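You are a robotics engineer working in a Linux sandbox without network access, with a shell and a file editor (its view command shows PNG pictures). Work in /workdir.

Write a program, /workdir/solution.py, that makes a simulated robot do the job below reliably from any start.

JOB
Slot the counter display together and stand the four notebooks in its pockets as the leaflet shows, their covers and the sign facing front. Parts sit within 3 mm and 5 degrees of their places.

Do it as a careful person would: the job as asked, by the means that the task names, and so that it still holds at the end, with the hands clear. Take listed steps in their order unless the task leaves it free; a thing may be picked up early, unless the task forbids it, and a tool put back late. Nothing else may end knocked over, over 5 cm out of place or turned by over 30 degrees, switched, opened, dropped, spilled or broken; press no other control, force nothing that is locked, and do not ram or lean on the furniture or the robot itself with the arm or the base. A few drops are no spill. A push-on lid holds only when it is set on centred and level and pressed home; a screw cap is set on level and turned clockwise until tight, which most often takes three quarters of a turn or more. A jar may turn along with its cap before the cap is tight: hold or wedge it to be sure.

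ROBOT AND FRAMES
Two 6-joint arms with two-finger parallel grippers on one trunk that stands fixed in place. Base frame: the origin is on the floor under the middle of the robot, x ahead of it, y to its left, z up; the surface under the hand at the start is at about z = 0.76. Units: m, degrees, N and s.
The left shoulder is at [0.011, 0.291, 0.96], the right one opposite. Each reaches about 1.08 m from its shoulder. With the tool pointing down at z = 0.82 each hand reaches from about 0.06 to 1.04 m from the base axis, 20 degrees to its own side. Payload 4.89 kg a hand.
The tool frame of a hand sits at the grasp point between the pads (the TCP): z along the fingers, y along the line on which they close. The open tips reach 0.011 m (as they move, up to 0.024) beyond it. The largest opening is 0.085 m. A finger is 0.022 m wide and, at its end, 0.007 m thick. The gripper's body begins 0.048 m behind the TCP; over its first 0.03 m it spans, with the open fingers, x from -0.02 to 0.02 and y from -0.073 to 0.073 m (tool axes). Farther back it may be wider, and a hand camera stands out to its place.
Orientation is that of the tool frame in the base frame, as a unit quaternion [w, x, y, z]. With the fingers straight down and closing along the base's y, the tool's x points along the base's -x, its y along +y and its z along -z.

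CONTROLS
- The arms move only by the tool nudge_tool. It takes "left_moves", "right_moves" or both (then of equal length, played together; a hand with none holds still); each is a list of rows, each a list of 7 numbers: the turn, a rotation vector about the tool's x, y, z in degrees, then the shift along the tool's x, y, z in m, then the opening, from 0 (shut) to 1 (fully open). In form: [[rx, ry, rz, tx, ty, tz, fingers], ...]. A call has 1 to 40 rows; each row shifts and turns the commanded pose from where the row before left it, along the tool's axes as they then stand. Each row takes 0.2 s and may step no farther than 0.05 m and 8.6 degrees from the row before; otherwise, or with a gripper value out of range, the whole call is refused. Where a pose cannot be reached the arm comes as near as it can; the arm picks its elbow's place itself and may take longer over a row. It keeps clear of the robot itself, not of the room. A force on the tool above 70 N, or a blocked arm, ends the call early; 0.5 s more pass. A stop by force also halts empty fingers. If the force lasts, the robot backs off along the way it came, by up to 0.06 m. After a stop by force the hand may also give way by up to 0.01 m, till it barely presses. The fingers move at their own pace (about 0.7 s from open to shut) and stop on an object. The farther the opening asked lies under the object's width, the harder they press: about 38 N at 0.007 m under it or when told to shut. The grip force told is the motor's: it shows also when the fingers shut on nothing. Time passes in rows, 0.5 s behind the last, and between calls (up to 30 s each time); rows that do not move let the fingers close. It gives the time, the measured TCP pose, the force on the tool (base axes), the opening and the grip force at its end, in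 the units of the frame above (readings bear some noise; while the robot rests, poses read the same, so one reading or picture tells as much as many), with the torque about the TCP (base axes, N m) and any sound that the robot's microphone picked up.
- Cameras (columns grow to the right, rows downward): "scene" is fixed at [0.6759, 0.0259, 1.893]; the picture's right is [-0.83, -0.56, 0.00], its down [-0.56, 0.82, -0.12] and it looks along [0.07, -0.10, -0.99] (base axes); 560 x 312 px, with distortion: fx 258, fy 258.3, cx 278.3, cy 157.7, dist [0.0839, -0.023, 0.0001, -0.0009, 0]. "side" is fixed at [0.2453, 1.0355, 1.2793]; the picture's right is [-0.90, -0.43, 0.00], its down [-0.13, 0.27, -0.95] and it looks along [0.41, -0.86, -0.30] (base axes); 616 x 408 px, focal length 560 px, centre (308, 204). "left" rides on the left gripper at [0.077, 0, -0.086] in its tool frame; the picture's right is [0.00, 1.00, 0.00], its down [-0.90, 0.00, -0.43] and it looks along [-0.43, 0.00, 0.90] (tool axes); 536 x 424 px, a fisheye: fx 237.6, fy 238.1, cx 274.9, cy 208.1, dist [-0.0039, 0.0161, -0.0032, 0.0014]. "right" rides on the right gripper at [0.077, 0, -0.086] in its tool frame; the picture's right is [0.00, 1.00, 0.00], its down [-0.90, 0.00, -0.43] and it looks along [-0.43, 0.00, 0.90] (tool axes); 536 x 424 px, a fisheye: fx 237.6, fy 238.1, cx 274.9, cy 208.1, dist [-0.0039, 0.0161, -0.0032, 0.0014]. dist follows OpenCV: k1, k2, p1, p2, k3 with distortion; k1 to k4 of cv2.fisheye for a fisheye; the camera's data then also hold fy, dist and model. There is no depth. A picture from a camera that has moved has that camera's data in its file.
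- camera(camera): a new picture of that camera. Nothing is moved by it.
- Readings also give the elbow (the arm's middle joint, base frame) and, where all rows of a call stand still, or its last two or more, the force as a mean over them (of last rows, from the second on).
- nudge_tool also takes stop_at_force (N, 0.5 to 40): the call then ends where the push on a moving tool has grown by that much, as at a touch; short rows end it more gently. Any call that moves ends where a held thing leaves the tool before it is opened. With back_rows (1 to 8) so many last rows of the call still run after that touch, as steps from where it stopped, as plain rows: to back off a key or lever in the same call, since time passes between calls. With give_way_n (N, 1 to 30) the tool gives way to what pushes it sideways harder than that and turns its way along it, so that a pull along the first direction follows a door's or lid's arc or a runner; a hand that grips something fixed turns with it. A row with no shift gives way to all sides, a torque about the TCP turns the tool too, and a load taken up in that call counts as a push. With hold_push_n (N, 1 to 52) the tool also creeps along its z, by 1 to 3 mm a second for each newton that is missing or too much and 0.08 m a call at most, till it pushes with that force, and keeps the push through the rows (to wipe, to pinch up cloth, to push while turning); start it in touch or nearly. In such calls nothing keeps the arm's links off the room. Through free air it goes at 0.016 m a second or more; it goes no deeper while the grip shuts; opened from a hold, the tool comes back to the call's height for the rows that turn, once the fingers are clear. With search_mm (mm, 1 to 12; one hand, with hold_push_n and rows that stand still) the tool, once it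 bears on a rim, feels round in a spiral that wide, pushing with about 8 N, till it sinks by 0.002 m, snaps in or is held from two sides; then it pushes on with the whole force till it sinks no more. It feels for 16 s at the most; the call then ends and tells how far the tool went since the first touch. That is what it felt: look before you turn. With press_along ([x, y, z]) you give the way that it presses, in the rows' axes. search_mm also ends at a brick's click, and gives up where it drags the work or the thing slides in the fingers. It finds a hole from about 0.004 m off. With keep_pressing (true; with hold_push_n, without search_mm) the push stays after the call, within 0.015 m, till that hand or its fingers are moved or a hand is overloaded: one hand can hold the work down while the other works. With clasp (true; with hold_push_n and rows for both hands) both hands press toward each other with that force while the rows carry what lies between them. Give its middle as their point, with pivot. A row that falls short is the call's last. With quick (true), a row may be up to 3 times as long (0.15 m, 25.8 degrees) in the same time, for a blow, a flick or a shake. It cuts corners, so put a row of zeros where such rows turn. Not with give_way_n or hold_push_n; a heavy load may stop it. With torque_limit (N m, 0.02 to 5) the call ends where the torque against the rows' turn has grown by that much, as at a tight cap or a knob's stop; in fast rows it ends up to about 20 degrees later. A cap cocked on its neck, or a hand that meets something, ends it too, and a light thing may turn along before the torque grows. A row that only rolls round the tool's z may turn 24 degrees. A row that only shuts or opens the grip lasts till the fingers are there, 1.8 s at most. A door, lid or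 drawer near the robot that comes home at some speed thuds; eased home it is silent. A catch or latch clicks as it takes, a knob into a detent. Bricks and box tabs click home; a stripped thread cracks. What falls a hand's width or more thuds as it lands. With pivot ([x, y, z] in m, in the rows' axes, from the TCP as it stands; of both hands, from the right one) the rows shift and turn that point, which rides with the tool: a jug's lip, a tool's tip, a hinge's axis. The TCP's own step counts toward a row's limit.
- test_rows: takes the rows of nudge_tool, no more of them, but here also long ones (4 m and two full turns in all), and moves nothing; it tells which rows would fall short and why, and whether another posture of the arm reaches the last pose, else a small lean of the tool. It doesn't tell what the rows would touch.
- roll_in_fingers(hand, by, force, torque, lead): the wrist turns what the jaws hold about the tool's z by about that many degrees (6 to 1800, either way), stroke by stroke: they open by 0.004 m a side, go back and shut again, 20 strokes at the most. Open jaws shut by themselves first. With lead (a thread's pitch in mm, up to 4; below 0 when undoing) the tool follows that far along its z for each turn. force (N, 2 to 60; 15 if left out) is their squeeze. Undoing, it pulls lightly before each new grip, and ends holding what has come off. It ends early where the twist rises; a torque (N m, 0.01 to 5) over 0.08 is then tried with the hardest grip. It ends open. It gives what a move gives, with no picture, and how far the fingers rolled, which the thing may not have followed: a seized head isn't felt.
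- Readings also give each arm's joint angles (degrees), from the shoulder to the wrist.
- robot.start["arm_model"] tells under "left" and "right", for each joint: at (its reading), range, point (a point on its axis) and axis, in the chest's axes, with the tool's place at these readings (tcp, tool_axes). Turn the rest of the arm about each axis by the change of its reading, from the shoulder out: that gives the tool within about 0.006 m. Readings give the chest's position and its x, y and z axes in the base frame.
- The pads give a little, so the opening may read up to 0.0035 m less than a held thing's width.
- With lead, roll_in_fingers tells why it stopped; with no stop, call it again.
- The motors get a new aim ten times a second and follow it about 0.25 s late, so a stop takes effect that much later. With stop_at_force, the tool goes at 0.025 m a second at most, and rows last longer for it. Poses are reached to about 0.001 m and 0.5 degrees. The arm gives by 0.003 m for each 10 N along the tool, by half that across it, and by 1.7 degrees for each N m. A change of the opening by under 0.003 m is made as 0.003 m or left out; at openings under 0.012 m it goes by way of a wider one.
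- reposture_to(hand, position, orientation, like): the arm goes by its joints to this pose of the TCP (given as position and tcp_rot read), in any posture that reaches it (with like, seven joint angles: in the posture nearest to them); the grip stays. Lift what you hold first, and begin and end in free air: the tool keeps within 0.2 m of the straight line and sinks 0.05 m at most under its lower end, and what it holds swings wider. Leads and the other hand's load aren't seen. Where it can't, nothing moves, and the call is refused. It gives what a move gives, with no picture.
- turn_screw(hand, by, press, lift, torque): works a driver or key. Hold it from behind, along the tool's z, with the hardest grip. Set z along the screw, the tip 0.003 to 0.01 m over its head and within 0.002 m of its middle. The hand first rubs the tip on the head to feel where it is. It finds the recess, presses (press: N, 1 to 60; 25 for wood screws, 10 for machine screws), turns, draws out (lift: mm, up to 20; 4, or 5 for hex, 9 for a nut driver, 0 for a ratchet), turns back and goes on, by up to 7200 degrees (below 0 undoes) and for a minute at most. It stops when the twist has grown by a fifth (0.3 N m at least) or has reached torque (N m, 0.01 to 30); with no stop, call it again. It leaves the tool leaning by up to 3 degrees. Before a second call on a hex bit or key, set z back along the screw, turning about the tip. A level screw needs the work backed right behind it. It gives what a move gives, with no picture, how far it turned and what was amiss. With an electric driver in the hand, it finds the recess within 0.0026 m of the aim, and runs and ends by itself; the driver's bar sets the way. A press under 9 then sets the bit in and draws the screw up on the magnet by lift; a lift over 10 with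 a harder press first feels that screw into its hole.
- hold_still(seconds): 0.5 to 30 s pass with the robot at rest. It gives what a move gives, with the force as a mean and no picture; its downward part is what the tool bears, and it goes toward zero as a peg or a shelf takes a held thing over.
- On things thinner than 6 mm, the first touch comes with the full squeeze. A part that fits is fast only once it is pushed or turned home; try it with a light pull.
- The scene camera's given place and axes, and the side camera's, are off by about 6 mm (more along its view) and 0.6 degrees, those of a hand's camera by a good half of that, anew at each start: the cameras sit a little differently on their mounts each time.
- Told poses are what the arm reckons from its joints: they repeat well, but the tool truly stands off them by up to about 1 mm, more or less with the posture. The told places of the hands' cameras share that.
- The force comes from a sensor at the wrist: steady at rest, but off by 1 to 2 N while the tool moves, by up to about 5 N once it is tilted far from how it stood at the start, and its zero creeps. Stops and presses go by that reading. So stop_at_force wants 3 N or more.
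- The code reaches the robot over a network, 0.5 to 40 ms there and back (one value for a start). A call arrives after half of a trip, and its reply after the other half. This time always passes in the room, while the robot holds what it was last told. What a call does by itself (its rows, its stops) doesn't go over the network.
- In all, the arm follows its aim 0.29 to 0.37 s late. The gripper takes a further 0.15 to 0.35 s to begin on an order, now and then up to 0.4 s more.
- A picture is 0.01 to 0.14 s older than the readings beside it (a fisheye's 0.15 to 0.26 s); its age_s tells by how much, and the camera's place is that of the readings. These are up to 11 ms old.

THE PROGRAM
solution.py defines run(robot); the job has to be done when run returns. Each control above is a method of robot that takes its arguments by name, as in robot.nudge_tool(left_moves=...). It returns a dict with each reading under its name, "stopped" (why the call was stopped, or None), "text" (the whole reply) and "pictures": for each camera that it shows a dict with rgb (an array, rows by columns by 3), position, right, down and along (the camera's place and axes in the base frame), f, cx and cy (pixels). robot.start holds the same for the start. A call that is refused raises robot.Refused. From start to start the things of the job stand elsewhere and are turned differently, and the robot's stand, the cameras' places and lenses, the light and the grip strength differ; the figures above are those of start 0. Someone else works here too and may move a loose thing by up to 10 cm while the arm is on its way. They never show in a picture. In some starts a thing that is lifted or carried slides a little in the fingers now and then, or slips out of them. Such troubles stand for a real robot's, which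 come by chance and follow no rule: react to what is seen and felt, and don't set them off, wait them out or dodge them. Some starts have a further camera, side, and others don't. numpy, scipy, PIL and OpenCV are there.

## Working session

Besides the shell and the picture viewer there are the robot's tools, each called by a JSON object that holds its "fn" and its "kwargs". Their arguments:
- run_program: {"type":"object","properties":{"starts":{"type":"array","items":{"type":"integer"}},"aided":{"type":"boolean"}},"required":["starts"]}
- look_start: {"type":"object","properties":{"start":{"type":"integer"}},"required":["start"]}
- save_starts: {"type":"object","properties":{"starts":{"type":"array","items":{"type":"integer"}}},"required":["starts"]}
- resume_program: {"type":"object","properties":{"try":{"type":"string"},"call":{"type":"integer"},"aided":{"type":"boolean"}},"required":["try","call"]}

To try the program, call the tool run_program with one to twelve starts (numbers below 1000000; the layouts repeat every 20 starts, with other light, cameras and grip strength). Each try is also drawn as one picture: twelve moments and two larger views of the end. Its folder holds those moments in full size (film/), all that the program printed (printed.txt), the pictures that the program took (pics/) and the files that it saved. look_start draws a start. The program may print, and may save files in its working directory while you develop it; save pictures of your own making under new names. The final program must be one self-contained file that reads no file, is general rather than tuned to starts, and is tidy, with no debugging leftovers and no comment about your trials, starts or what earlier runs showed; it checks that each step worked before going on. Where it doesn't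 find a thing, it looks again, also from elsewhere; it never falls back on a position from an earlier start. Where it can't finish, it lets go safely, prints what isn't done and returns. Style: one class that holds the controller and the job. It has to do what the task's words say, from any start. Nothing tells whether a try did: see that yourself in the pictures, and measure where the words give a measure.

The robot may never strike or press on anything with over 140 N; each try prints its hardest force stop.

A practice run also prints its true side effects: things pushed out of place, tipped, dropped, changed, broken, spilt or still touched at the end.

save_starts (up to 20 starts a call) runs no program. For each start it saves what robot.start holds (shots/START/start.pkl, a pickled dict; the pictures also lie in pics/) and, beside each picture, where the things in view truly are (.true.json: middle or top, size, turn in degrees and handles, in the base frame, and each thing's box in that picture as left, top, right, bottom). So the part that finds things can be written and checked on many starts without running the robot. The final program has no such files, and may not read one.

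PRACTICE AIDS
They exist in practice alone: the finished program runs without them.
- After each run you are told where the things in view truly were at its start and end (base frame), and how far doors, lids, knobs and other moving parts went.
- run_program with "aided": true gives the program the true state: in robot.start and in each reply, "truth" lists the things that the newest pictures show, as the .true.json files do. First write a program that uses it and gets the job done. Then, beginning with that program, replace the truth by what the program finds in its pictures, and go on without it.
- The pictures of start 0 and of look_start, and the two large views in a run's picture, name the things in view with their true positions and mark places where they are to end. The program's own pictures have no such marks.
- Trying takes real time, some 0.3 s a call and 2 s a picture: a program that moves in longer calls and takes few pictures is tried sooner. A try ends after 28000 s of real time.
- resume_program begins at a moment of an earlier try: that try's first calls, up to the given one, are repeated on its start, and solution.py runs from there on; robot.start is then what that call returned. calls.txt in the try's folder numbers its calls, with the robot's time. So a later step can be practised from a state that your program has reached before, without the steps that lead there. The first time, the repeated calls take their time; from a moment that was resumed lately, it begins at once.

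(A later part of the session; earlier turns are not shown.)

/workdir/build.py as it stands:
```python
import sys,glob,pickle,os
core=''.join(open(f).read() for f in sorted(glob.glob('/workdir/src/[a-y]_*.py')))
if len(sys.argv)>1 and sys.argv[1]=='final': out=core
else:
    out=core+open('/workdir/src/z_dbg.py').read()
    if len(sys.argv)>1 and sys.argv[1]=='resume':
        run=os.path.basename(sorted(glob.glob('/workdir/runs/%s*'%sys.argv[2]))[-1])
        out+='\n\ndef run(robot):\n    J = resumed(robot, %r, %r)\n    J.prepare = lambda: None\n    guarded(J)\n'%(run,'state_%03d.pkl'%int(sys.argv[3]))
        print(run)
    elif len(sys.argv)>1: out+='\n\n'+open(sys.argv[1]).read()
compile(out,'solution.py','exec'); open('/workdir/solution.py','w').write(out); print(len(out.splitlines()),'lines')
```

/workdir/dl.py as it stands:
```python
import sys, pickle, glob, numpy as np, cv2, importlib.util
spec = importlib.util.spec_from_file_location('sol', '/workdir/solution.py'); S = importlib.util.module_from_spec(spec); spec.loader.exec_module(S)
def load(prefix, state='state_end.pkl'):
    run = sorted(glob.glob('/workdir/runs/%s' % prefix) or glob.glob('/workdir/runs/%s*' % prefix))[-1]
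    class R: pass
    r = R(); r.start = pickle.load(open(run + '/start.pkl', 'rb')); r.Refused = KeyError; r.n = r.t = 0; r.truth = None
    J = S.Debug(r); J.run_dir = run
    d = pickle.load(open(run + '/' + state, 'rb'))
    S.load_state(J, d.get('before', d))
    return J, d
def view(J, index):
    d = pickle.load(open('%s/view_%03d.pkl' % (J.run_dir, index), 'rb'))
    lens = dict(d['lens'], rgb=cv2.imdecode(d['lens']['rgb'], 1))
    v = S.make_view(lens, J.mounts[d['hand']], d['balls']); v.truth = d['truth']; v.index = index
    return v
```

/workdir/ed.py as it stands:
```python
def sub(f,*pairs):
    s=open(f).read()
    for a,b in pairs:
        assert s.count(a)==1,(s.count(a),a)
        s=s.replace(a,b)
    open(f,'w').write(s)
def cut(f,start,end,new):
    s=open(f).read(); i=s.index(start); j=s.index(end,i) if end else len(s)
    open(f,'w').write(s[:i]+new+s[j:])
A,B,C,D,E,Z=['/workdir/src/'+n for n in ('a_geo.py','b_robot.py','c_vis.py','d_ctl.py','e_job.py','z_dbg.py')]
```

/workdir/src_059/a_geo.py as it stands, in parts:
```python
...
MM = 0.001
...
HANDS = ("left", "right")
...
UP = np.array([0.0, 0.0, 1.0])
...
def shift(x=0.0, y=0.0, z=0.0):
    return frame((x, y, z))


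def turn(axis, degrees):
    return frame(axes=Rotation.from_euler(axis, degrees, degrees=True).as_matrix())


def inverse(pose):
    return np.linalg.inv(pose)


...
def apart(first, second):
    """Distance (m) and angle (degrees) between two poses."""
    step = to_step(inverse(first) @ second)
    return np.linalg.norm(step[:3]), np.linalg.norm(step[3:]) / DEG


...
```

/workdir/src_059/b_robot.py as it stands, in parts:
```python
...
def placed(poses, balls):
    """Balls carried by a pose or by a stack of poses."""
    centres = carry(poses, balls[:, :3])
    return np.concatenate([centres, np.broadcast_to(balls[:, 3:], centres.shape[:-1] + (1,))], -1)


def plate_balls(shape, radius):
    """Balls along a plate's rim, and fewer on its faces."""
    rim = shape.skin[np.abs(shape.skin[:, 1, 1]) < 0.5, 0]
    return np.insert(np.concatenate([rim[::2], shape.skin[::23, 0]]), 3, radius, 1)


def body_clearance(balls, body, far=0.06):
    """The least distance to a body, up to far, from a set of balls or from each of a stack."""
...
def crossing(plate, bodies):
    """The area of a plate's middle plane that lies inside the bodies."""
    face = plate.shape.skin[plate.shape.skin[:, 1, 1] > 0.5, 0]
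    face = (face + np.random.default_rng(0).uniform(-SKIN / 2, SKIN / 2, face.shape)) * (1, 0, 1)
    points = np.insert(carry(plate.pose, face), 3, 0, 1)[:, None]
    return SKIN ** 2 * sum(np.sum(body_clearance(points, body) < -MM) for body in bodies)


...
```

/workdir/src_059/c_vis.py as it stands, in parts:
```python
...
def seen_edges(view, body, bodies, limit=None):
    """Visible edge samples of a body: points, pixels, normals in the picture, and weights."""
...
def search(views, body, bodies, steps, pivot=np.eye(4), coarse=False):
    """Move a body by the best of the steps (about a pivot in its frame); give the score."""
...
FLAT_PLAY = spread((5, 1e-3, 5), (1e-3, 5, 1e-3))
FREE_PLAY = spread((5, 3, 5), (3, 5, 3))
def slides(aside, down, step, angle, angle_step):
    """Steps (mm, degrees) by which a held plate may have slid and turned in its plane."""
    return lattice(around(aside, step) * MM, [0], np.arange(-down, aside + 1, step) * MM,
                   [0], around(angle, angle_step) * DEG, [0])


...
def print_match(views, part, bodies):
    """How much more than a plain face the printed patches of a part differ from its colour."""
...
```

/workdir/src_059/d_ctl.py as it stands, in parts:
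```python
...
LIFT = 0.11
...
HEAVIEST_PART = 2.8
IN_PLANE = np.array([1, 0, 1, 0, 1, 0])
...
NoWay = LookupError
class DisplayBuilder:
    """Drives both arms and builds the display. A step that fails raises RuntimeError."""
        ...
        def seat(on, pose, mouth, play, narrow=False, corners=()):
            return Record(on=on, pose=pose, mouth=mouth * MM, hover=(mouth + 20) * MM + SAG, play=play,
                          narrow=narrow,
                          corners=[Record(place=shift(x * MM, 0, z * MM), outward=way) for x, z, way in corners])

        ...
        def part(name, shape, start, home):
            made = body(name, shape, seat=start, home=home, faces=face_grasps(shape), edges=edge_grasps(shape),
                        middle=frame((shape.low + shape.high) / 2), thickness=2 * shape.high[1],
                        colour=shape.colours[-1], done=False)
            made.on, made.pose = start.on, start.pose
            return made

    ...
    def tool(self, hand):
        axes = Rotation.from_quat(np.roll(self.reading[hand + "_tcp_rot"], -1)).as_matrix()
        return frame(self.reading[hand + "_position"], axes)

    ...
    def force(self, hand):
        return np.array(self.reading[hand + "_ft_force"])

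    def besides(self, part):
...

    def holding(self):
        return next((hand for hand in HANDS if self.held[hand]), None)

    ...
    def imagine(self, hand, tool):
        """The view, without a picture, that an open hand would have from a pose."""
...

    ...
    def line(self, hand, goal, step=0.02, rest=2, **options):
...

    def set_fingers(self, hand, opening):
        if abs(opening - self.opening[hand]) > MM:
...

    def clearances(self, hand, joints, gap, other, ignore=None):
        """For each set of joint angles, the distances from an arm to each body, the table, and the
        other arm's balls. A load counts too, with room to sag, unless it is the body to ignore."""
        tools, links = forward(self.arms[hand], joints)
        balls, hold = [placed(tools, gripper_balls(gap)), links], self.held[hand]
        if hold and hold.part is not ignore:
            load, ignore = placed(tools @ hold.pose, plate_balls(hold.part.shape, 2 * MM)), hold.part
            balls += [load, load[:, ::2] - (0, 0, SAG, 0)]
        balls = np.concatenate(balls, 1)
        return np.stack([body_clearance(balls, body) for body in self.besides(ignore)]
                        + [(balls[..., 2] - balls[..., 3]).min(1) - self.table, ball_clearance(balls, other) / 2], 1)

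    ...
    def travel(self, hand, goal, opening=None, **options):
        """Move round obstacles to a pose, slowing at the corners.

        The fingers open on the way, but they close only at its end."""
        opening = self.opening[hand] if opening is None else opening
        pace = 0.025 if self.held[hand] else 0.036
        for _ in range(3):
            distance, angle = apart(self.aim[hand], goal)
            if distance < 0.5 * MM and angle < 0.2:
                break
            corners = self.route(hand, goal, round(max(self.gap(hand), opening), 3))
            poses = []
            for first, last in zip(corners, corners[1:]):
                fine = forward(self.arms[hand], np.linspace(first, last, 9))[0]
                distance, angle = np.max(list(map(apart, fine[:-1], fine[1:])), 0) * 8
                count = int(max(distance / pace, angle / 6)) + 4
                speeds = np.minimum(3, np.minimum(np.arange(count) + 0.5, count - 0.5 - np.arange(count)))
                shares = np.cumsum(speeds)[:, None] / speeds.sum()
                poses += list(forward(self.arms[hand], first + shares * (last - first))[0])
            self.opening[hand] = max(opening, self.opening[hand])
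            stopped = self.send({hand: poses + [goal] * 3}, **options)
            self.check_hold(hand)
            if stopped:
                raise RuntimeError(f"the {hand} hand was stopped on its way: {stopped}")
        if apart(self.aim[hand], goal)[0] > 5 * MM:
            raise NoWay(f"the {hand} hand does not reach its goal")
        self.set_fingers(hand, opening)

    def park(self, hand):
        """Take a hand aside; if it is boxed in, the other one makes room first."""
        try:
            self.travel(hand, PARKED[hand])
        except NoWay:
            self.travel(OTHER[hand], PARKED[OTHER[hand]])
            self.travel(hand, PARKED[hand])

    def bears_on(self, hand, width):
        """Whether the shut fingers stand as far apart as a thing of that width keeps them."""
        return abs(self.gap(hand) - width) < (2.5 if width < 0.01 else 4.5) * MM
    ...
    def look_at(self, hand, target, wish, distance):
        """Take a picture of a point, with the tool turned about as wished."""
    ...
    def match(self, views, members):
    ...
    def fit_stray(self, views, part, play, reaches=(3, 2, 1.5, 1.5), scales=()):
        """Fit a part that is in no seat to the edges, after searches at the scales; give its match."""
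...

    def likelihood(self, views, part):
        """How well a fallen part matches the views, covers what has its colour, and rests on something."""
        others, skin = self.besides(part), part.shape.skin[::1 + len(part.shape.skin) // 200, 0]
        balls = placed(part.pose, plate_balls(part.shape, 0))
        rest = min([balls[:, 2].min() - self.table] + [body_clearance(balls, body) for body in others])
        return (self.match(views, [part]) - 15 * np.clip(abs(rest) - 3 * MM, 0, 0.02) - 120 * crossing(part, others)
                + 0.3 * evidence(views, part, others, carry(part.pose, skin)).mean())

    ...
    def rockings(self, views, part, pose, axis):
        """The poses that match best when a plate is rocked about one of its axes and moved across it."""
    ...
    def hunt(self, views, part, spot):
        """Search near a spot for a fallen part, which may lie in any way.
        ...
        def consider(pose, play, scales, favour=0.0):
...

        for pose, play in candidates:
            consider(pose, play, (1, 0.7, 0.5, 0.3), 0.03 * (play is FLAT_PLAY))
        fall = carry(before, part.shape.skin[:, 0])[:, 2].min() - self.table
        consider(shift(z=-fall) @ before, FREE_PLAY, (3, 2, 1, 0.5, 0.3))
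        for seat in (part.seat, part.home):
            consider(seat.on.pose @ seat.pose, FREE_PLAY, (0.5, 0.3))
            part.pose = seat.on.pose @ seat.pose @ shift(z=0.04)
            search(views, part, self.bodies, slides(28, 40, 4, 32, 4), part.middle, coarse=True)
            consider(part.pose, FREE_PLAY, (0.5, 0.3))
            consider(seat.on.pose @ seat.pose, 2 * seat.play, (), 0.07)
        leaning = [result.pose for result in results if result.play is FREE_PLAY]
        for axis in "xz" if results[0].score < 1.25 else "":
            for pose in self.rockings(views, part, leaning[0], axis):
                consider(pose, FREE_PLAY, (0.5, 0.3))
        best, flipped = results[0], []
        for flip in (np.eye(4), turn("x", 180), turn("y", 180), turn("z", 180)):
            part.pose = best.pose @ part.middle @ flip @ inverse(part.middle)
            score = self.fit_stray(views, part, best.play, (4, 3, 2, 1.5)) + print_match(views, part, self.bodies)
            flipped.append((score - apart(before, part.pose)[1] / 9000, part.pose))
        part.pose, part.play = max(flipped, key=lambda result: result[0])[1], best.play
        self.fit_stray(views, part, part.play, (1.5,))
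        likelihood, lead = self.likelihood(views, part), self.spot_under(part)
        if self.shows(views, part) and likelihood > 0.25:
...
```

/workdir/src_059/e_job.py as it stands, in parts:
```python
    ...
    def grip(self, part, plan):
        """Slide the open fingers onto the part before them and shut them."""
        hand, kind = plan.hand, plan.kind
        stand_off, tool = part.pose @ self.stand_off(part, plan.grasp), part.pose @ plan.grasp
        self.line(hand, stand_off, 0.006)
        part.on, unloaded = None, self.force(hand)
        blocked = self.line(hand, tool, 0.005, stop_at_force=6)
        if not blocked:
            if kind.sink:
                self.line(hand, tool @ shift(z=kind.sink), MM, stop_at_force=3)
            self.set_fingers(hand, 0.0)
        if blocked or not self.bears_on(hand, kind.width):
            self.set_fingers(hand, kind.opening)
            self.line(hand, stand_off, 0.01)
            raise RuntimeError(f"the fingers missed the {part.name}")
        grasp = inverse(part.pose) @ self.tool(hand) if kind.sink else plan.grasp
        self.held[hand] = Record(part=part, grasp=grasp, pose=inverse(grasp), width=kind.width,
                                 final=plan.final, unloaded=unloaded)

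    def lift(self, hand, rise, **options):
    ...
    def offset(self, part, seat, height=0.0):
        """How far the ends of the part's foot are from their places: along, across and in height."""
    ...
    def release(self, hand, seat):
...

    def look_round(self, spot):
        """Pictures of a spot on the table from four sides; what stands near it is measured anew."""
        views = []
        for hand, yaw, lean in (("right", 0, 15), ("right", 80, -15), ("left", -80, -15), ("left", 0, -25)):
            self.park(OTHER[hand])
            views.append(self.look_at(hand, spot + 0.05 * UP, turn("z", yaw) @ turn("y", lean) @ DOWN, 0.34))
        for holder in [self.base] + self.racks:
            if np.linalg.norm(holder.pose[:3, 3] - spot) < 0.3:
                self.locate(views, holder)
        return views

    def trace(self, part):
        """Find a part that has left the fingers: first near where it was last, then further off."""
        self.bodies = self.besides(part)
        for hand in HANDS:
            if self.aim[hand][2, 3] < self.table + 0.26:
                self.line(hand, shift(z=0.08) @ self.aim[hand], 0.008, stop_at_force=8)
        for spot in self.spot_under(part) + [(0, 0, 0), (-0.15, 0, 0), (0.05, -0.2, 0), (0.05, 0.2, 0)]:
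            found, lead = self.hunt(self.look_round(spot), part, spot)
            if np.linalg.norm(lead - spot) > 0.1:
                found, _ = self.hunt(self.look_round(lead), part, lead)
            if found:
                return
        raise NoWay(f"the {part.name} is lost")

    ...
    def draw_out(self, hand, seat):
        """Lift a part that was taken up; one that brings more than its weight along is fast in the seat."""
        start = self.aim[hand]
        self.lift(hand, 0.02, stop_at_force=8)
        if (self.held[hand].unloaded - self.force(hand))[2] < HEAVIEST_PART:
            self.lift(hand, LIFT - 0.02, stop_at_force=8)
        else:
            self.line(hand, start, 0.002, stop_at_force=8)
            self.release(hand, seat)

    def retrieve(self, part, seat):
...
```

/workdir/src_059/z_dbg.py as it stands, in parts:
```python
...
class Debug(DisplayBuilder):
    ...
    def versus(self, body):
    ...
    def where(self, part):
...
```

```bash
cd /workdir && sed -n '/DROP sign/,$p' runs/058_start143/log.txt | cut -c1-260 | grep -v 'locate\| way ' | head -90
```

```text
[501 1449s] !!! DROP sign carry 0.80 [ 45.42 131.77 284.35]
[502 1451s] ### NUDGED green notebook [0.725, -0.032, 0.853] 0 -> [0.724, -0.032, 0.853] 2 ['left'] room 219 300
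[502 1451s] ### NUDGED purple notebook [0.742, -0.03, 0.883] 0 -> [0.734, -0.03, 0.883] 8 ['left'] room 191 300
[502 1451s] ### NUDGED red notebook [0.725, 0.074, 0.853] 0 -> [0.722, 0.073, 0.853] 6 ['left'] room 180 300
[502 1451s] ### NUDGED orange notebook [0.743, 0.072, 0.883] 0 -> [0.734, 0.071, 0.883] 8 ['left'] room 148 300
[503 1453s] !!! FAIL RuntimeError('the sign left the fingers')
[503 1453s] === MOVE sign to base left x -90 z -47 lean 45 flip 1 cost 0.93
[515 1487s] !!! hunt sign True lead 95 at [858.72  79.08 820.04] normal [0.54 0.   0.84] up [-0.84 -0.    0.54] sup 0.64 vs truth [ 0.72 -0.92 -1.96] yaw 0.2 tilt 58 case 98
[515 1487s] take left faces F [-1.2 -0.3 -2.1] [-1.2  0.7  0.5]
[518 1520s] sight True sign [-1.01  0.54 -0.2 ] [-0.25  0.26 -0.28] match 0.73 sup 0.73 vs truth [ 1.17  0.09 -1.61] yaw 0.3 tilt 58 case 99
[521 1527s] grip left x -100 z -19 lean 0 flip 0 gap 3.9 force 31.0 final True
[523 1535s] draw_out True dF [ 0.5  0.1 -2. ]
[527 1546s] hold sign vs seat [ -0.04   0.21 125.9 ] [ 0.04 -0.03 -0.02] | in hand [-0.32  0.04  0.61] [-0.12 -0.04  0.07] | holder [ 0.08 -0.13 -0.09] [0.02 0.06 0.05] sup 0.75 0.61 case 100
[530 1550s] hold sign vs seat [ 0.43  0.27 82.77] [ 0.06 -0.   -0.03] | in hand [ 0.18 -0.08 -0.57] [ 0.02  0.01 -0.02] | holder [-0.12 -0.07 -0.54] [-0.01  0.01 -0.01] sup 0.74 0.59 case 101
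[531 1554s] lower 4 vs seat [-0.44  0.05 70.69] [ 0.06  0.16 -0.03] dF [0.2 0.  0.5]
[532 1560s] lower 13 vs seat [-0.18  0.34  0.23] [ 0.15  0.08 -0.03] dF [ 0.2 -0.2  6.2]
[541 1590s]   send left 12 {'stop_at_force': 40} err [ 0.18 -1.18 -8.41] [ 0.23 -0.15  0.05] F [ 0.5  2.4 14. ] gap 0.0  []
[541 1590s]   send right 12 {'stop_at_force': 40} err [ 0.07  2.05 -9.16] [-0.24 -0.14  0.03] F [-0.7  0.6 18.5] gap 0.0  []
[541 1590s] press [ 0.  0. -9.] [-0.4   0.37] left -0.4 d [-0.2   0.58] F [ 0.5  2.4 14. ] right 0.4 d [-0.08  0.09] F [-0.7  0.6 18.5] 
[543 1594s] === SETTLE
[544 1594s] before left cheek [ 0. -1.  0.] tilt 1 [0.764, 0.86]
[544 1594s] before middle cheek [ 0. -1.  0.] tilt 1 [0.764, 0.86]
[544 1594s] before right cheek [-1. -1.  0.] tilt 1 [0.764, 0.86]
[544 1594s] before low panel [0.  0.  2.5] tilt 1 [0.781, 0.839]
[544 1594s] before medium panel [-1. -1. -0.] tilt 1 [0.78, 0.86]
[544 1594s] before tall panel [ 0.  -1.   2.5] tilt 0 [0.781, 0.888]
[544 1594s] before green notebook [-1.75 -2.5   0.  ] tilt 2 [0.78, 0.926]
[544 1594s] before red notebook [-3.75 -0.5   0.  ] tilt 5 [0.78, 0.926]
[544 1594s] before purple notebook [-6.75 -0.5   0.  ] tilt 7 [0.81, 0.956]
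[544 1594s] before orange notebook [-5.75 -1.5   0.  ] tilt 7 [0.81, 0.956]
[544 1594s] before sign [-1.  -1.   0.5] tilt 0 [0.78, 1.005]
[548 1607s]   send left 12 {'stop_at_force': 40} err [-0.13 -3.53 -7.68] [ 0.43 -0.1   0.28] F [-0.9 -0.3 15.4] gap 0.0  []
[548 1607s]   send right 12 {'stop_at_force': 40} err [-0.56  4.36 -8.18] [-0.77 -0.56 -0.19] F [ 0.1  0.2 20. ] gap 0.0  []
[548 1607s] press [ 0.  0. -9.] [-0.3   0.27] left -0.3 d [0.12 0.48] F [-0.9 -0.3 15.4] right 0.3 d [ 0.55 -0.  ] F [ 0.1  0.2 20. ] 
[554 1621s] ### NUDGED green notebook [0.724, -0.032, 0.853] 2 -> [0.726, -0.032, 0.853] 0 ['left', 'right'] room 115 8
[554 1621s] ### NUDGED purple notebook [0.734, -0.03, 0.883] 8 -> [0.737, -0.03, 0.883] 5 ['left', 'right'] room 113 10
[554 1621s] ### NUDGED orange notebook [0.734, 0.071, 0.883] 8 -> [0.738, 0.072, 0.883] 5 ['left', 'right'] room 11 112
[554 1621s]   send left 11 {'stop_at_force': 40} err [-0.69 -3.74 -7.02] [ 0.6  -0.46  0.28] F [-1.1  0.9 17.4] gap 0.0  []
[554 1621s]   send right 11 {'stop_at_force': 40} err [-0.93  4.22 -7.58] [-0.5  -0.66 -0.25] F [-0.7  0.3 18.7] gap 0.0  []
[554 1621s] press [ 0.  0. -9.] [-0.54  0.14] left -0.5 d [0.68 0.82] F [-1.1  0.9 17.4] right 0.1 d [ 0.91 -0.74] F [-0.7  0.3 18.7] 
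[560 1634s]   send left 12 {'stop_at_force': 40} err [ 0.05 -4.76 -7.2 ] [ 0.75 -0.42  0.39] F [-3.3 -1.9 18.7] gap 0.0  []
[560 1634s]   send right 12 {'stop_at_force': 40} err [-0.39  4.75 -7.73] [-0.61 -0.19 -0.59] F [-3.5  0.8 19.5] gap 0.0  []
[560 1634s] press [ 0.  0. -9.] [-0.32  0.33] left -0.3 d [-0.06  0.07] F [-3.3 -1.9 18.7] right 0.3 d [ 0.38 -0.39] F [-3.5  0.8 19.5] 
[565 1646s] seated green notebook True [ 1.84  0.41 -0.15] [-0.07  0.22  0.27] sup 0.65 vs truth [-0.29 -1.11 -1.27] yaw 0.0 tilt 0 case 103
[565 1646s] seated red notebook False [-0.15 -0.35  0.32] [ 3.75 -0.03  1.08] sup 0.76 vs truth [-2.58 -0.96 -1.02] yaw 1.0 tilt 5 case 104
[565 1646s] seated purple notebook False [ 0.45 -0.65 -0.06] [3.97 0.11 0.17] sup 0.71 vs truth [-1.37 -1.77 -1.5 ] yaw 0.1 tilt 5 case 105
[565 1646s] seated orange notebook False [ 0.26 -0.33  0.24] [5.1  0.23 1.04] sup 0.65 vs truth [-2.28 -0.78 -1.17] yaw 0.9 tilt 6 case 106
[567 1651s] seated red notebook False [-0.7  -0.09 -0.14] [3.57 0.08 0.23] sup 0.78 vs truth [-1.79 -0.67 -1.31] yaw -0.0 tilt 5 case 108
[567 1651s] seated purple notebook False [-0.31 -0.5  -0.29] [3.82 0.04 0.06] sup 0.67 vs truth [-0.92 -1.09 -1.62] yaw -0.2 tilt 5 case 109
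[567 1651s] seated orange notebook False [ 0.48 -0.82  0.03] [4.75 0.08 0.22] sup 0.76 vs truth [-1.99 -0.92 -1.28] yaw -0.0 tilt 6 case 110
[569 1658s] seated red notebook False [-0.01  1.06  0.17] [ 4.06 -0.3   0.64] sup 0.72 vs truth [-0.87 -0.61 -1.71] yaw 0.4 tilt 5 case 112
[569 1658s] seated purple notebook False [ 0.45 -0.45 -0.16] [ 4.1  -0.08 -0.05] sup 0.64 vs truth [-0.78 -1.36 -2.03] yaw -0.3 tilt 5 case 113
[569 1658s] seated orange notebook False [0.27 0.12 0.02] [5.11 0.02 0.39] sup 0.70 vs truth [-1.09 -0.31 -1.94] yaw 0.2 tilt 6 case 114
[569 1658s] seated red notebook False [-0.69  1.37  0.03] [4.25 0.07 0.81] sup 0.80 vs truth [-1.32 -0.52 -1.35] yaw 0.6 tilt 5 case 115
[569 1658s] seated purple notebook False [ 0.46 -0.11  0.05] [4.21 0.02 0.15] sup 0.75 vs truth [-1.1  -1.65 -1.47] yaw -0.1 tilt 5 case 116
[569 1658s] seated orange notebook False [0.41 0.49 0.08] [5.3  0.11 0.54] sup 0.76 vs truth [-1.51 -0.73 -1.43] yaw 0.3 tilt 6 case 117
[569 1658s] left alone green notebook [ 1.94  1.15 -0.03] [0.24 0.09 0.17] vs truth [ 0.16 -1.14 -1.33] yaw -0.1 tilt 0
[569 1658s] left alone red notebook [-0.53  0.91 -0.05] [4.05 0.01 0.76] vs truth [-1.53 -0.58 -1.41] yaw 0.5 tilt 5
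[569 1658s] !!! drag right [730.64 -31.74 978.53] [ 0.  0. -1.] [0. 1. 0.] [10.15 -0.02  0.  ] 0.002
[576 1676s] touch_down right [-0.24 -0.26  1.67] [-0.7  0.8  1.2]
[577 1684s] ### NUDGED purple notebook [0.737, -0.03, 0.883] 5 -> [0.742, -0.03, 0.883] 1 ['right'] room 300 1
[578 1688s] ### NUDGED purple notebook [0.742, -0.03, 0.883] 1 -> [0.745, -0.03, 0.883] 1 ['right'] room 300 3
[579 1691s] !!! straightened purple notebook [ 0.5  -0.44 -0.01] [4.07 0.01 0.12] vs truth [-1.26 -1.67 -1.51] yaw -0.1 tilt 5
[579 1691s] !!! drag left [728.83  71.04 978.48] [ 0.  0. -1.] [0. 1. 0.] [13.22  0.07  0.  ] 0.002
[587 1726s] touch_down left [ 0.07 -0.34  0.82] [-0.6  1.7  0.5]
[588 1734s] ### NUDGED orange notebook [0.738, 0.072, 0.883] 5 -> [0.744, 0.072, 0.883] 1 ['left'] room 1 300
[590 1741s] !!! straightened orange notebook [0.41 0.49 0.08] [5.3  0.11 0.54] vs truth [-1.51 -0.73 -1.43] yaw 0.3 tilt 6
[594 1753s] seated green notebook True [ 1.47  0.07 -0.12] [-0.41  0.28  0.35] sup 0.70 vs truth [ 0.05 -1.27 -1.2 ] yaw 0.2 tilt 0 case 119
[594 1753s] seated red notebook False [-0.88 -1.54  0.29] [3.23 0.06 0.43] sup 0.66 vs truth [-2.91 -0.7  -0.77] yaw 0.3 tilt 5 case 120
[594 1753s] seated purple notebook True [0.19 0.38 0.17] [-1.78  0.06  0.04] sup 0.64 vs truth [-0.84 -1.82 -1.01] yaw -0.1 tilt 1 case 121
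[594 1753s] seated orange notebook True [ 0.21 -0.13  0.67] [-1.34  0.21  0.77] sup 0.61 vs truth [-1.76 -1.03 -0.27] yaw 0.7 tilt 0 case 122
[596 1759s] seated red notebook False [-0.39 -0.01 -0.06] [ 3.74 -0.12 -0.2 ] sup 0.77 vs truth [-1.77 -0.35 -0.87] yaw -0.5 tilt 5 case 124
[598 1764s] seated red notebook False [0.7  1.72 0.18] [ 4.5  -0.18  0.47] sup 0.81 vs truth [-0.98 -1.29 -1.27] yaw 0.3 tilt 5 case 126
[598 1764s] seated red notebook False [-0.2   2.3   0.12] [ 4.58 -0.    0.43] sup 0.85 vs truth [-0.54 -1.12 -1.2 ] yaw 0.1 tilt 5 case 127
[598 1764s] left alone green notebook [ 1.92  0.98 -0.07] [-0.03  0.13  0.34] vs truth [ 0.47 -1.4  -1.17] yaw 0.1 tilt 0
[598 1764s] !!! drag left [714.78  71.88 948.8 ] [ 0.  0. -1.] [0. 1. 0.] [11.31  0.03  0.  ] 0.002
[603 1795s] touch_down left [-0.48  0.22  0.7 ] [-0.5  1.8 -0.3]
[604 1803s] ### NUDGED red notebook [0.722, 0.073, 0.853] 6 -> [0.728, 0.073, 0.853] 1 ['left'] room 0 300
[606 1810s] !!! straightened red notebook [-0.2   2.3   0.12] [ 4.58 -0.    0.43] vs truth [-0.54 -1.12 -1.2 ] yaw 0.1 tilt 5
[606 1810s] !!! drag right [740.38 -29.32 981.03] [ 0.26  0.   -0.97] [0. 1. 0.] [-5.01  0.07  0.  ] 0.002
[614 1847s] touch_down right [ 0.12  0.42 -0.03] [-0.9  1.1  1.6]
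[615 1855s] ### NUDGED purple notebook [0.745, -0.03, 0.883] 1 -> [0.741, -0.03, 0.883] 2 ['right'] room 300 3
[616 1859s] ### NUDGED purple notebook [0.741, -0.03, 0.883] 2 -> [0.745, -0.03, 0.883] 1 ['right'] room 300 4
[617 1862s] !!! straightened purple notebook [-1.59  0.24  0.02] [-1.86 -0.21 -0.51] vs truth [ 1.14  0.44 -1.16] yaw -0.8 tilt 0
[617 1862s] left alone orange notebook [ 0.63  0.73 -0.17] [-1.36  0.04  0.28] vs truth [-0.49 -1.09 -1.32] yaw -0.0 tilt 0
[621 1869s] seated green notebook True [ 1.71  0.46 -0.27] [-0.35  0.28  0.51] sup 0.70 vs truth [ 0.89 -1.04 -1.34] yaw 0.3 tilt 0 case 129
[621 1869s] seated red notebook True [0.48 0.5  0.04] [-0.25 -0.29 -0.36] sup 0.78 vs truth [-0.81 -1.16 -1.04] yaw -0.5 tilt 0 case 130
[621 1869s] seated purple notebook True [0.21 0.07 0.39] [-1.05  0.01  0.2 ] sup 0.66 vs truth [-1.52 -1.31 -0.8 ] yaw -0.0 tilt 1 case 131
[621 1869s] seated orange notebook True [ 0.83 -0.16  1.08] [0.73 0.29 2.26] sup 0.71 vs truth [-3.74 -1.32  0.09] yaw 2.1 tilt 0 case 132
[624 1877s] final left cheek [ 0. -1.  0.] tilt 1 [0.764, 0.86]
```

```bash
cd /workdir && cat > e8.py <<'EOF'
from ed import *
sub(D,
('''    def holding(self):
''','''    def missing(self):
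        """The parts that have left the fingers and have not been found again."""
        return [part for part in self.parts if all(part is not body for body in self.bodies)]

    def holding(self):
'''),
('''        """For each set of joint angles, the distances from an arm to each body, the table, and the
        other arm's balls. A load counts too, with room to sag, unless it is the body to ignore."""''',
'''        """For each set of joint angles, the distances from an arm to each body, the table, and the
        other arm's balls. A load counts too, with room to sag, unless it is the body to ignore.
        A missing part is given a wide berth, as it may still stand where it came down."""'''),
('''                        + [(balls[..., 2] - balls[..., 3]).min(1) - self.table, ball''',
'''                        + [body_clearance(balls, part, 0.1) - 0.04 for part in self.missing()]
                        + [(balls[..., 2] - balls[..., 3]).min(1) - self.table, ball'''),
('''        pace = 0.025 if self.held[hand] else 0.036
''','''        pace = 0.025 if self.held[hand] else 0.036
        if self.missing():
            options["stop_at_force"] = 12
'''),
('''            except NoWay:
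                continue
        raise NoWay(f"the {hand} hand finds no place''','''            except NoWay:
                continue
            except RuntimeError:
                self.poor_views.append(self.imagine(hand, pose))
                raise
        raise NoWay(f"the {hand} hand finds no place'''),
('''    def likelihood(self, views, part):
''','''    def least_room(self, part):
        """The least distance from a part to the table and the other things."""
        balls = placed(part.pose, plate_balls(part.shape, 0))
        return min([balls[:, 2].min() - self.table] + [body_clearance(balls, body) for body in self.besides(part)])

    def likelihood(self, views, part):
'''),
('''        balls = placed(part.pose, plate_balls(part.shape, 0))
        rest = min([balls[:, 2].min() - self.table] + [body_clearance(balls, body) for body in others])
        return (self.match(views, [part]) - 15 * np.clip(abs(rest) - 3 * MM, 0, 0.02) - 120 * crossing(part, others)
''','''        afloat = np.clip(abs(self.least_room(part)) - 3 * MM, 0, 0.02)
        return (self.match(views, [part]) - 15 * afloat - 120 * crossing(part, others)
'''),
('''            search(views, part, self.bodies, slides(28, 40, 4, 32, 4), part.middle, coarse=True)
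            consider(part.pose, FREE_PLAY, (0.5, 0.3))
            consider(seat.on.pose @ seat.pose, 2 * seat.play, (), 0.07)
        leaning = [result.pose for result in results if result.play is FREE_PLAY]
        for axis in "xz" if results[0].score < 1.25 else "":
            for pose in self.rockings(views, part, leaning[0], axis):
                consider(pose, FREE_PLAY, (0.5, 0.3))
''','''            search(views, part, self.bodies, slides(55, 40, 5, 32, 4), part.middle, coarse=True)
            slid = part.pose
            consider(slid, FREE_PLAY, (0.5, 0.3))
            consider(slid, np.where(IN_PLANE, FREE_PLAY, seat.play), (0.5, 0.3), 0.05)
            consider(seat.on.pose @ seat.pose, 2 * seat.play, (), 0.07)
        leaders = [next(result.pose for result in results if result.play is play) for play in (FREE_PLAY, FLAT_PLAY)]
        for leader, axis in product(leaders, "xz") if results[0].score < 1.25 else ():
            for pose in self.rockings(views, part, leader, axis):
                consider(pose, FREE_PLAY, (0.5, 0.3))
'''),
)
sub(E,
('''        blocked = self.line(hand, tool, 0.005, stop_at_force=6)
        if not blocked:
            if kind.sink:
                self.line(hand, tool @ shift(z=kind.sink), MM, stop_at_force=3)
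            self.set_fingers(hand, 0.0)
        if blocked or not self.bears_on(hand, kind.width):
''','''        stopped = self.line(hand, tool, 0.005, stop_at_force=6)
        arrived = apart(self.tool(hand), tool)[0] < 7 * MM
        if arrived:
            if kind.sink and not stopped:
                self.line(hand, tool @ shift(z=kind.sink), MM, stop_at_force=3)
            self.set_fingers(hand, 0.0)
        if not (arrived and self.bears_on(hand, kind.width)):
'''),
('''if kind.sink else plan.grasp
''','''if kind.sink or stopped else plan.grasp
'''),
('''    def look_round(self, spot):
        """Pictures of a spot on the table from four sides; what stands near it is measured anew."""
        views = []
''','''    def look_round(self, spot, part):
        """Pictures from four sides of a spot where a part may be; what stands near it is measured anew."""
        views, target = [], spot + UP * max(0.05, part.middle[2, 3])
'''),
('''self.look_at(hand, spot + 0.05 * UP, turn''','''self.look_at(hand, target, turn'''),
('''        self.bodies = self.besides(part)
        for hand in HANDS:
''','''        self.bodies = self.besides(part)
        while (fall := self.least_room(part)) > 2 * MM:
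            part.pose = shift(z=-fall) @ part.pose
        for hand in HANDS:
'''),
('self.hunt(self.look_round(spot), part, spot)','self.hunt(self.look_round(spot, part), part, spot)'),
('self.hunt(self.look_round(lead), part, lead)','self.hunt(self.look_round(lead, part), part, lead)'),
('''        """Lift a part that was taken up; one that brings more than its weight along is fast in the seat."""
        start = self.aim[hand]
        self.lift(hand, 0.02, stop_at_force=8)
        if (self.held[hand].unloaded - self.force(hand))[2] < HEAVIEST_PART:
            self.lift(hand, LIFT - 0.02, stop_at_force=8)
        else:
            self.line(hand, start, 0.002, stop_at_force=8)
            self.release(hand, seat)
''','''        """Lift a part that was taken up; one that brings more than its weight along from a seat is fast in it."""
        hold, start = self.held[hand], self.aim[hand]
        near = [place for place in (seat, hold.part.seat) if self.offset(hold.part, place)[:2].max() < 0.02]
        self.lift(hand, 0.02, stop_at_force=8)
        if near and (hold.unloaded - self.force(hand))[2] > HEAVIEST_PART:
            self.line(hand, start, 0.002, stop_at_force=8)
            self.release(hand, near[0])
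        else:
            self.lift(hand, LIFT - 0.02, stop_at_force=8)
'''),
)
EOF
python3 e8.py && python3 build.py && python3 -c "
from dl import *
print(S.slides(55,40,5,32,4).shape)"
(python3 t_hall2.py 0 2 058_ > v/h0.txt 2>&1 &) ; python3 t_hall2.py 1 2 058_ > v/h1.txt 2>&1; sleep 20; cat v/h0.txt v/h1.txt | sort
```

```text
2734 lines
(7820, 6)
Still running in the background as job /tmp/bash_jobs.1000/880171654383 (pid 22085).
```

```bash
cd /workdir && sleep 5; cat v/h0.txt v/h1.txt | sort; pgrep -fa t_hall
```

```text
030_start40 058 green notebook True off 0.8 mm 0 deg spot 182 sup 0.83 35s OK
030_start42 058 medium panel True off 0.8 mm 0 deg spot 4 sup 0.67 30s OK
058_start142 017 left cheek True off 0.0 mm 0 deg spot 2 sup 0.72 30s OK
058_start142 074 sign True off 0.0 mm 0 deg spot 140 sup 0.92 33s OK
058_start142 077 sign True off 0.0 mm 0 deg spot 0 sup 0.88 35s OK
058_start143 050 green notebook True off 0.0 mm 0 deg spot 126 sup 0.74 33s OK
058_start143 054 green notebook True off 0.0 mm 0 deg spot 0 sup 0.73 32s OK
058_start143 064 red notebook True off 0.0 mm 0 deg spot 14 sup 0.81 34s OK
058_start143 075 purple notebook False off 206.1 mm 90 deg spot 94 sup 0.51 30s BAD
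058_start143 078 purple notebook True off 0.0 mm 0 deg spot 173 sup 0.76 32s OK
058_start143 082 purple notebook True off 0.0 mm 0 deg spot 2 sup 0.64 36s OK
058_start143 098 sign True off 0.0 mm 0 deg spot 95 sup 0.64 34s OK
058_start144 020 middle cheek True off 0.0 mm 0 deg spot 46 sup 0.76 21s OK
058_start144 031 right cheek True off 0.0 mm 0 deg spot 0 sup 0.65 27s OK
058_start144 045 medium panel True off 0.0 mm 0 deg spot 2 sup 0.85 27s OK
058_start144 072 red notebook True off 0.0 mm 0 deg spot 3 sup 0.77 29s OK
058_start145 028 low panel True off 0.0 mm 0 deg spot 0 sup 0.63 37s OK
058_start146 027 low panel True off 0.1 mm 0 deg spot 3 sup 0.65 27s OK
058_start146 031 low panel False off 307.7 mm 6 deg spot 308 sup 0.32 34s BAD
058_start146 034 low panel True off 2.9 mm 8 deg spot 97 sup 0.61 34s BAD
058_start146 037 low panel True off 2.1 mm 3 deg spot 15 sup 0.65 37s OK
058_start146 044 medium panel True off 0.9 mm 1 deg spot 5 sup 0.68 27s OK
058_start146 063 green notebook True off 0.0 mm 0 deg spot 1 sup 0.66 33s OK
058_start146 085 orange notebook True off 0.0 mm 0 deg spot 118 sup 0.77 33s OK
058_start146 089 orange notebook True off 5.5 mm 179 deg spot 1 sup 0.81 33s BAD
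058_start146 094 orange notebook True off 0.0 mm 0 deg spot 5 sup 0.80 33s OK
058_start147 021 middle cheek True off 0.0 mm 0 deg spot 87 sup 0.70 29s OK
058_start147 032 right cheek True off 0.0 mm 0 deg spot 121 sup 0.79 30s OK
058_start147 036 right cheek True off 0.0 mm 0 deg spot 0 sup 0.81 31s OK
058_start147 047 low panel True off 0.0 mm 0 deg spot 59 sup 0.91 28s OK
058_start147 049 low panel True off 0.0 mm 0 deg spot 2 sup 0.90 32s OK
058_start147 058 medium panel True off 0.0 mm 0 deg spot 1 sup 0.80 24s OK
058_start147 063 medium panel True off 0.0 mm 0 deg spot 58 sup 0.92 30s OK
058_start147 086 red notebook True off 0.0 mm 0 deg spot 1 sup 0.84 33s OK
058_start147 100 orange notebook True off 0.0 mm 0 deg spot 117 sup 0.92 35s OK
058_start147 104 orange notebook True off 0.0 mm 0 deg spot 1 sup 0.93 36s OK
058_start147 109 orange notebook True off 0.0 mm 0 deg spot 37 sup 0.93 35s OK
058_start147 114 orange notebook True off 0.9 mm 1 deg spot 38 sup 0.88 36s OK
058_start147 119 orange notebook True off 2.8 mm 1 deg spot 41 sup 0.74 25s OK
058_start147 123 orange notebook True off 0.1 mm 0 deg spot 190 sup 0.91 34s OK
058_start147 128 orange notebook True off 0.0 mm 0 deg spot 1 sup 0.93 20s OK
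```

```bash
cd /workdir && cat > t_h6.py <<'EOF'
from dl import *
def mosaic(ims, n):
    while len(ims) % n: ims.append(ims[0]*0)
    return np.vstack([np.hstack(ims[i:i+n]) for i in range(0, len(ims), n)])
ims=[]
for a in sys.argv[1:]:
    run,c=a.split(':'); J,d=load(run,'case_%03d_trace.pkl'%int(c)); part=[p for p in J.parts if p.name==d['body']][0]
    J.bodies=J.besides(part); V=[view(J,i) for i in d['views']]
    while (fall := J.least_room(part)) > 0.002: part.pose = S.shift(z=-fall) @ part.pose
    ok,_=S.DisplayBuilder.hunt(J,V,part,np.r_[d['spot'][:2],J.table]); J.robot.truth=sum([v.truth or [] for v in V],[])
    print(a,ok,(part.pose@part.middle)[:3,3]*1000,'n',part.pose[:3,1],'up',part.pose[:3,2],'sup %.2f'%part.support,J.versus(part))
    if ok:
        best=part.pose
        for flip in (np.eye(4), S.turn("x", 180), S.turn("y", 180), S.turn("z", 180)):
            part.pose=best@part.middle@flip@S.inverse(part.middle)
            print('   %.3f %.3f'%(J.fit_stray(V,part,part.play,(4,3,2,1.5)),S.print_match(V,part,J.bodies)))
        part.pose=best
    for v in V:
        im=v.lens['rgb'][...,::-1].copy()
        for p in S.seen_edges(v,part,J.bodies)[1]: cv2.circle(im,tuple(np.round(p).astype(int)),0,(0,255,255),-1)
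        ims.append(im)
cv2.imwrite(sys.argv[0][:0]+'v/show%s.png'%('' if len(sys.argv)>2 else '1'),cv2.resize(mosaic(ims,4),None,fx=0.8,fy=0.8,interpolation=cv2.INTER_AREA))
EOF
(python3 t_h6.py 058_start146:89 > v/h0.txt 2>&1 &); python3 t_h6.py 058_start147:140 058_start147:143 058_start147:133; cat v/h0.txt; grep 'hunt orange\|sight.*orange\|seated orange' runs/058_start146/log.txt | cut -c1-220
```

```text
058_start147:140 False [728.24 162.6  972.07] n [ 1.    0.01 -0.01] up [0.01 0.   1.  ] sup 0.17 vs truth [-0.76  5.6  40.07] yaw 0.6 tilt 0
058_start147:143 True [744.34 155.97 931.36] n [ 0.99 -0.   -0.1 ] up [ 0.1  -0.    0.99] sup 0.86 vs truth [ 2.34 -0.03 -1.64] yaw -0.1 tilt 5
   0.876 0.185
   0.776 0.000
   0.774 0.002
   0.872 0.000
058_start147:133 True [ 668.73 -110.54  777.45] n [-0.31 -0.08  0.95] up [-0.26  0.97 -0.  ] sup 0.90 vs truth [ 0.73  0.46 -1.55] yaw 0.2 tilt 90
   0.694 1.159
   0.694 0.891
   0.684 0.527
   0.683 0.509
058_start146:89 True [ 884.11 -172.89  802.78] n [-0.76  0.09  0.64] up [ 0.12  0.99 -0.01] sup 0.81 vs truth [ 3.11 -0.89  4.78] yaw -0.4 tilt 90
   0.821 0.200
   0.821 0.171
   0.710 -0.054
   0.709 0.226
[525 1495s] !!! hunt orange notebook True lead 118 at [ 881.74 -171.87  798.13] normal [ 0.75 -0.09 -0.66] up [ 0.11  0.99 -0.  ] sup 0.77 vs truth [0.74 0.13 0.13] yaw -0.3 tilt 90 case 85
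[537 1548s] !!! hunt orange notebook True lead 3 at [ 884.14 -172.89  802.76] normal [-0.76  0.09  0.64] up [ 0.12  0.99 -0.  ] sup 0.80 vs truth [ 3.14 -0.89  4.76] yaw -0.4 tilt 90 case 89
[541 1599s] sight True orange notebook [-1.65 -1.21 -1.12] [ 0.01 -0.73  1.51] match 0.60 sup 0.74 vs truth [ 4.98 -2.23  5.26] yaw -1.6 tilt 90 case 90
[559 1646s] !!! hunt orange notebook True lead 5 at [ 881.52 -172.45  797.94] normal [ 0.78 -0.08 -0.62] up [0.11 0.99 0.  ] sup 0.80 vs truth [ 0.52 -0.45 -0.06] yaw -0.6 tilt 90 case 94
[564 1700s] sight True orange notebook [ 1.77 -0.79 -2.77] [-0.15 -0.28  2.89] match 0.73 sup 0.88 vs truth [ 0.69 -3.27  1.81] yaw -0.1 tilt 90 case 95
[575 1733s] sight True orange notebook [-3.    0.76  1.49] [-0.34 -0.37  0.08] match 0.81 sup 0.88 vs truth [ 1.1  -0.22 -0.53] yaw -0.2 tilt 50 case 96
[579 1747s] sight True orange notebook [ 0.93 -0.44 -1.66] [ 0.2  -0.74  0.46] match 0.77 sup 0.87 vs truth [ 1.99 -1.93 -0.83] yaw 0.8 tilt 50 case 97
[621 1834s] seated orange notebook True [ 2.07  0.6  -0.25] [ 0.15 -0.06 -0.15] sup 0.76 vs truth [ 0.54 -1.53  0.22] yaw -0.4 tilt 0 case 103
[677 1994s] seated orange notebook True [-0.74 -0.27  0.59] [0.16 0.31 1.21] sup 0.77 vs truth [-2.29  0.21 -0.18] yaw 1.0 tilt 0 case 112
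```

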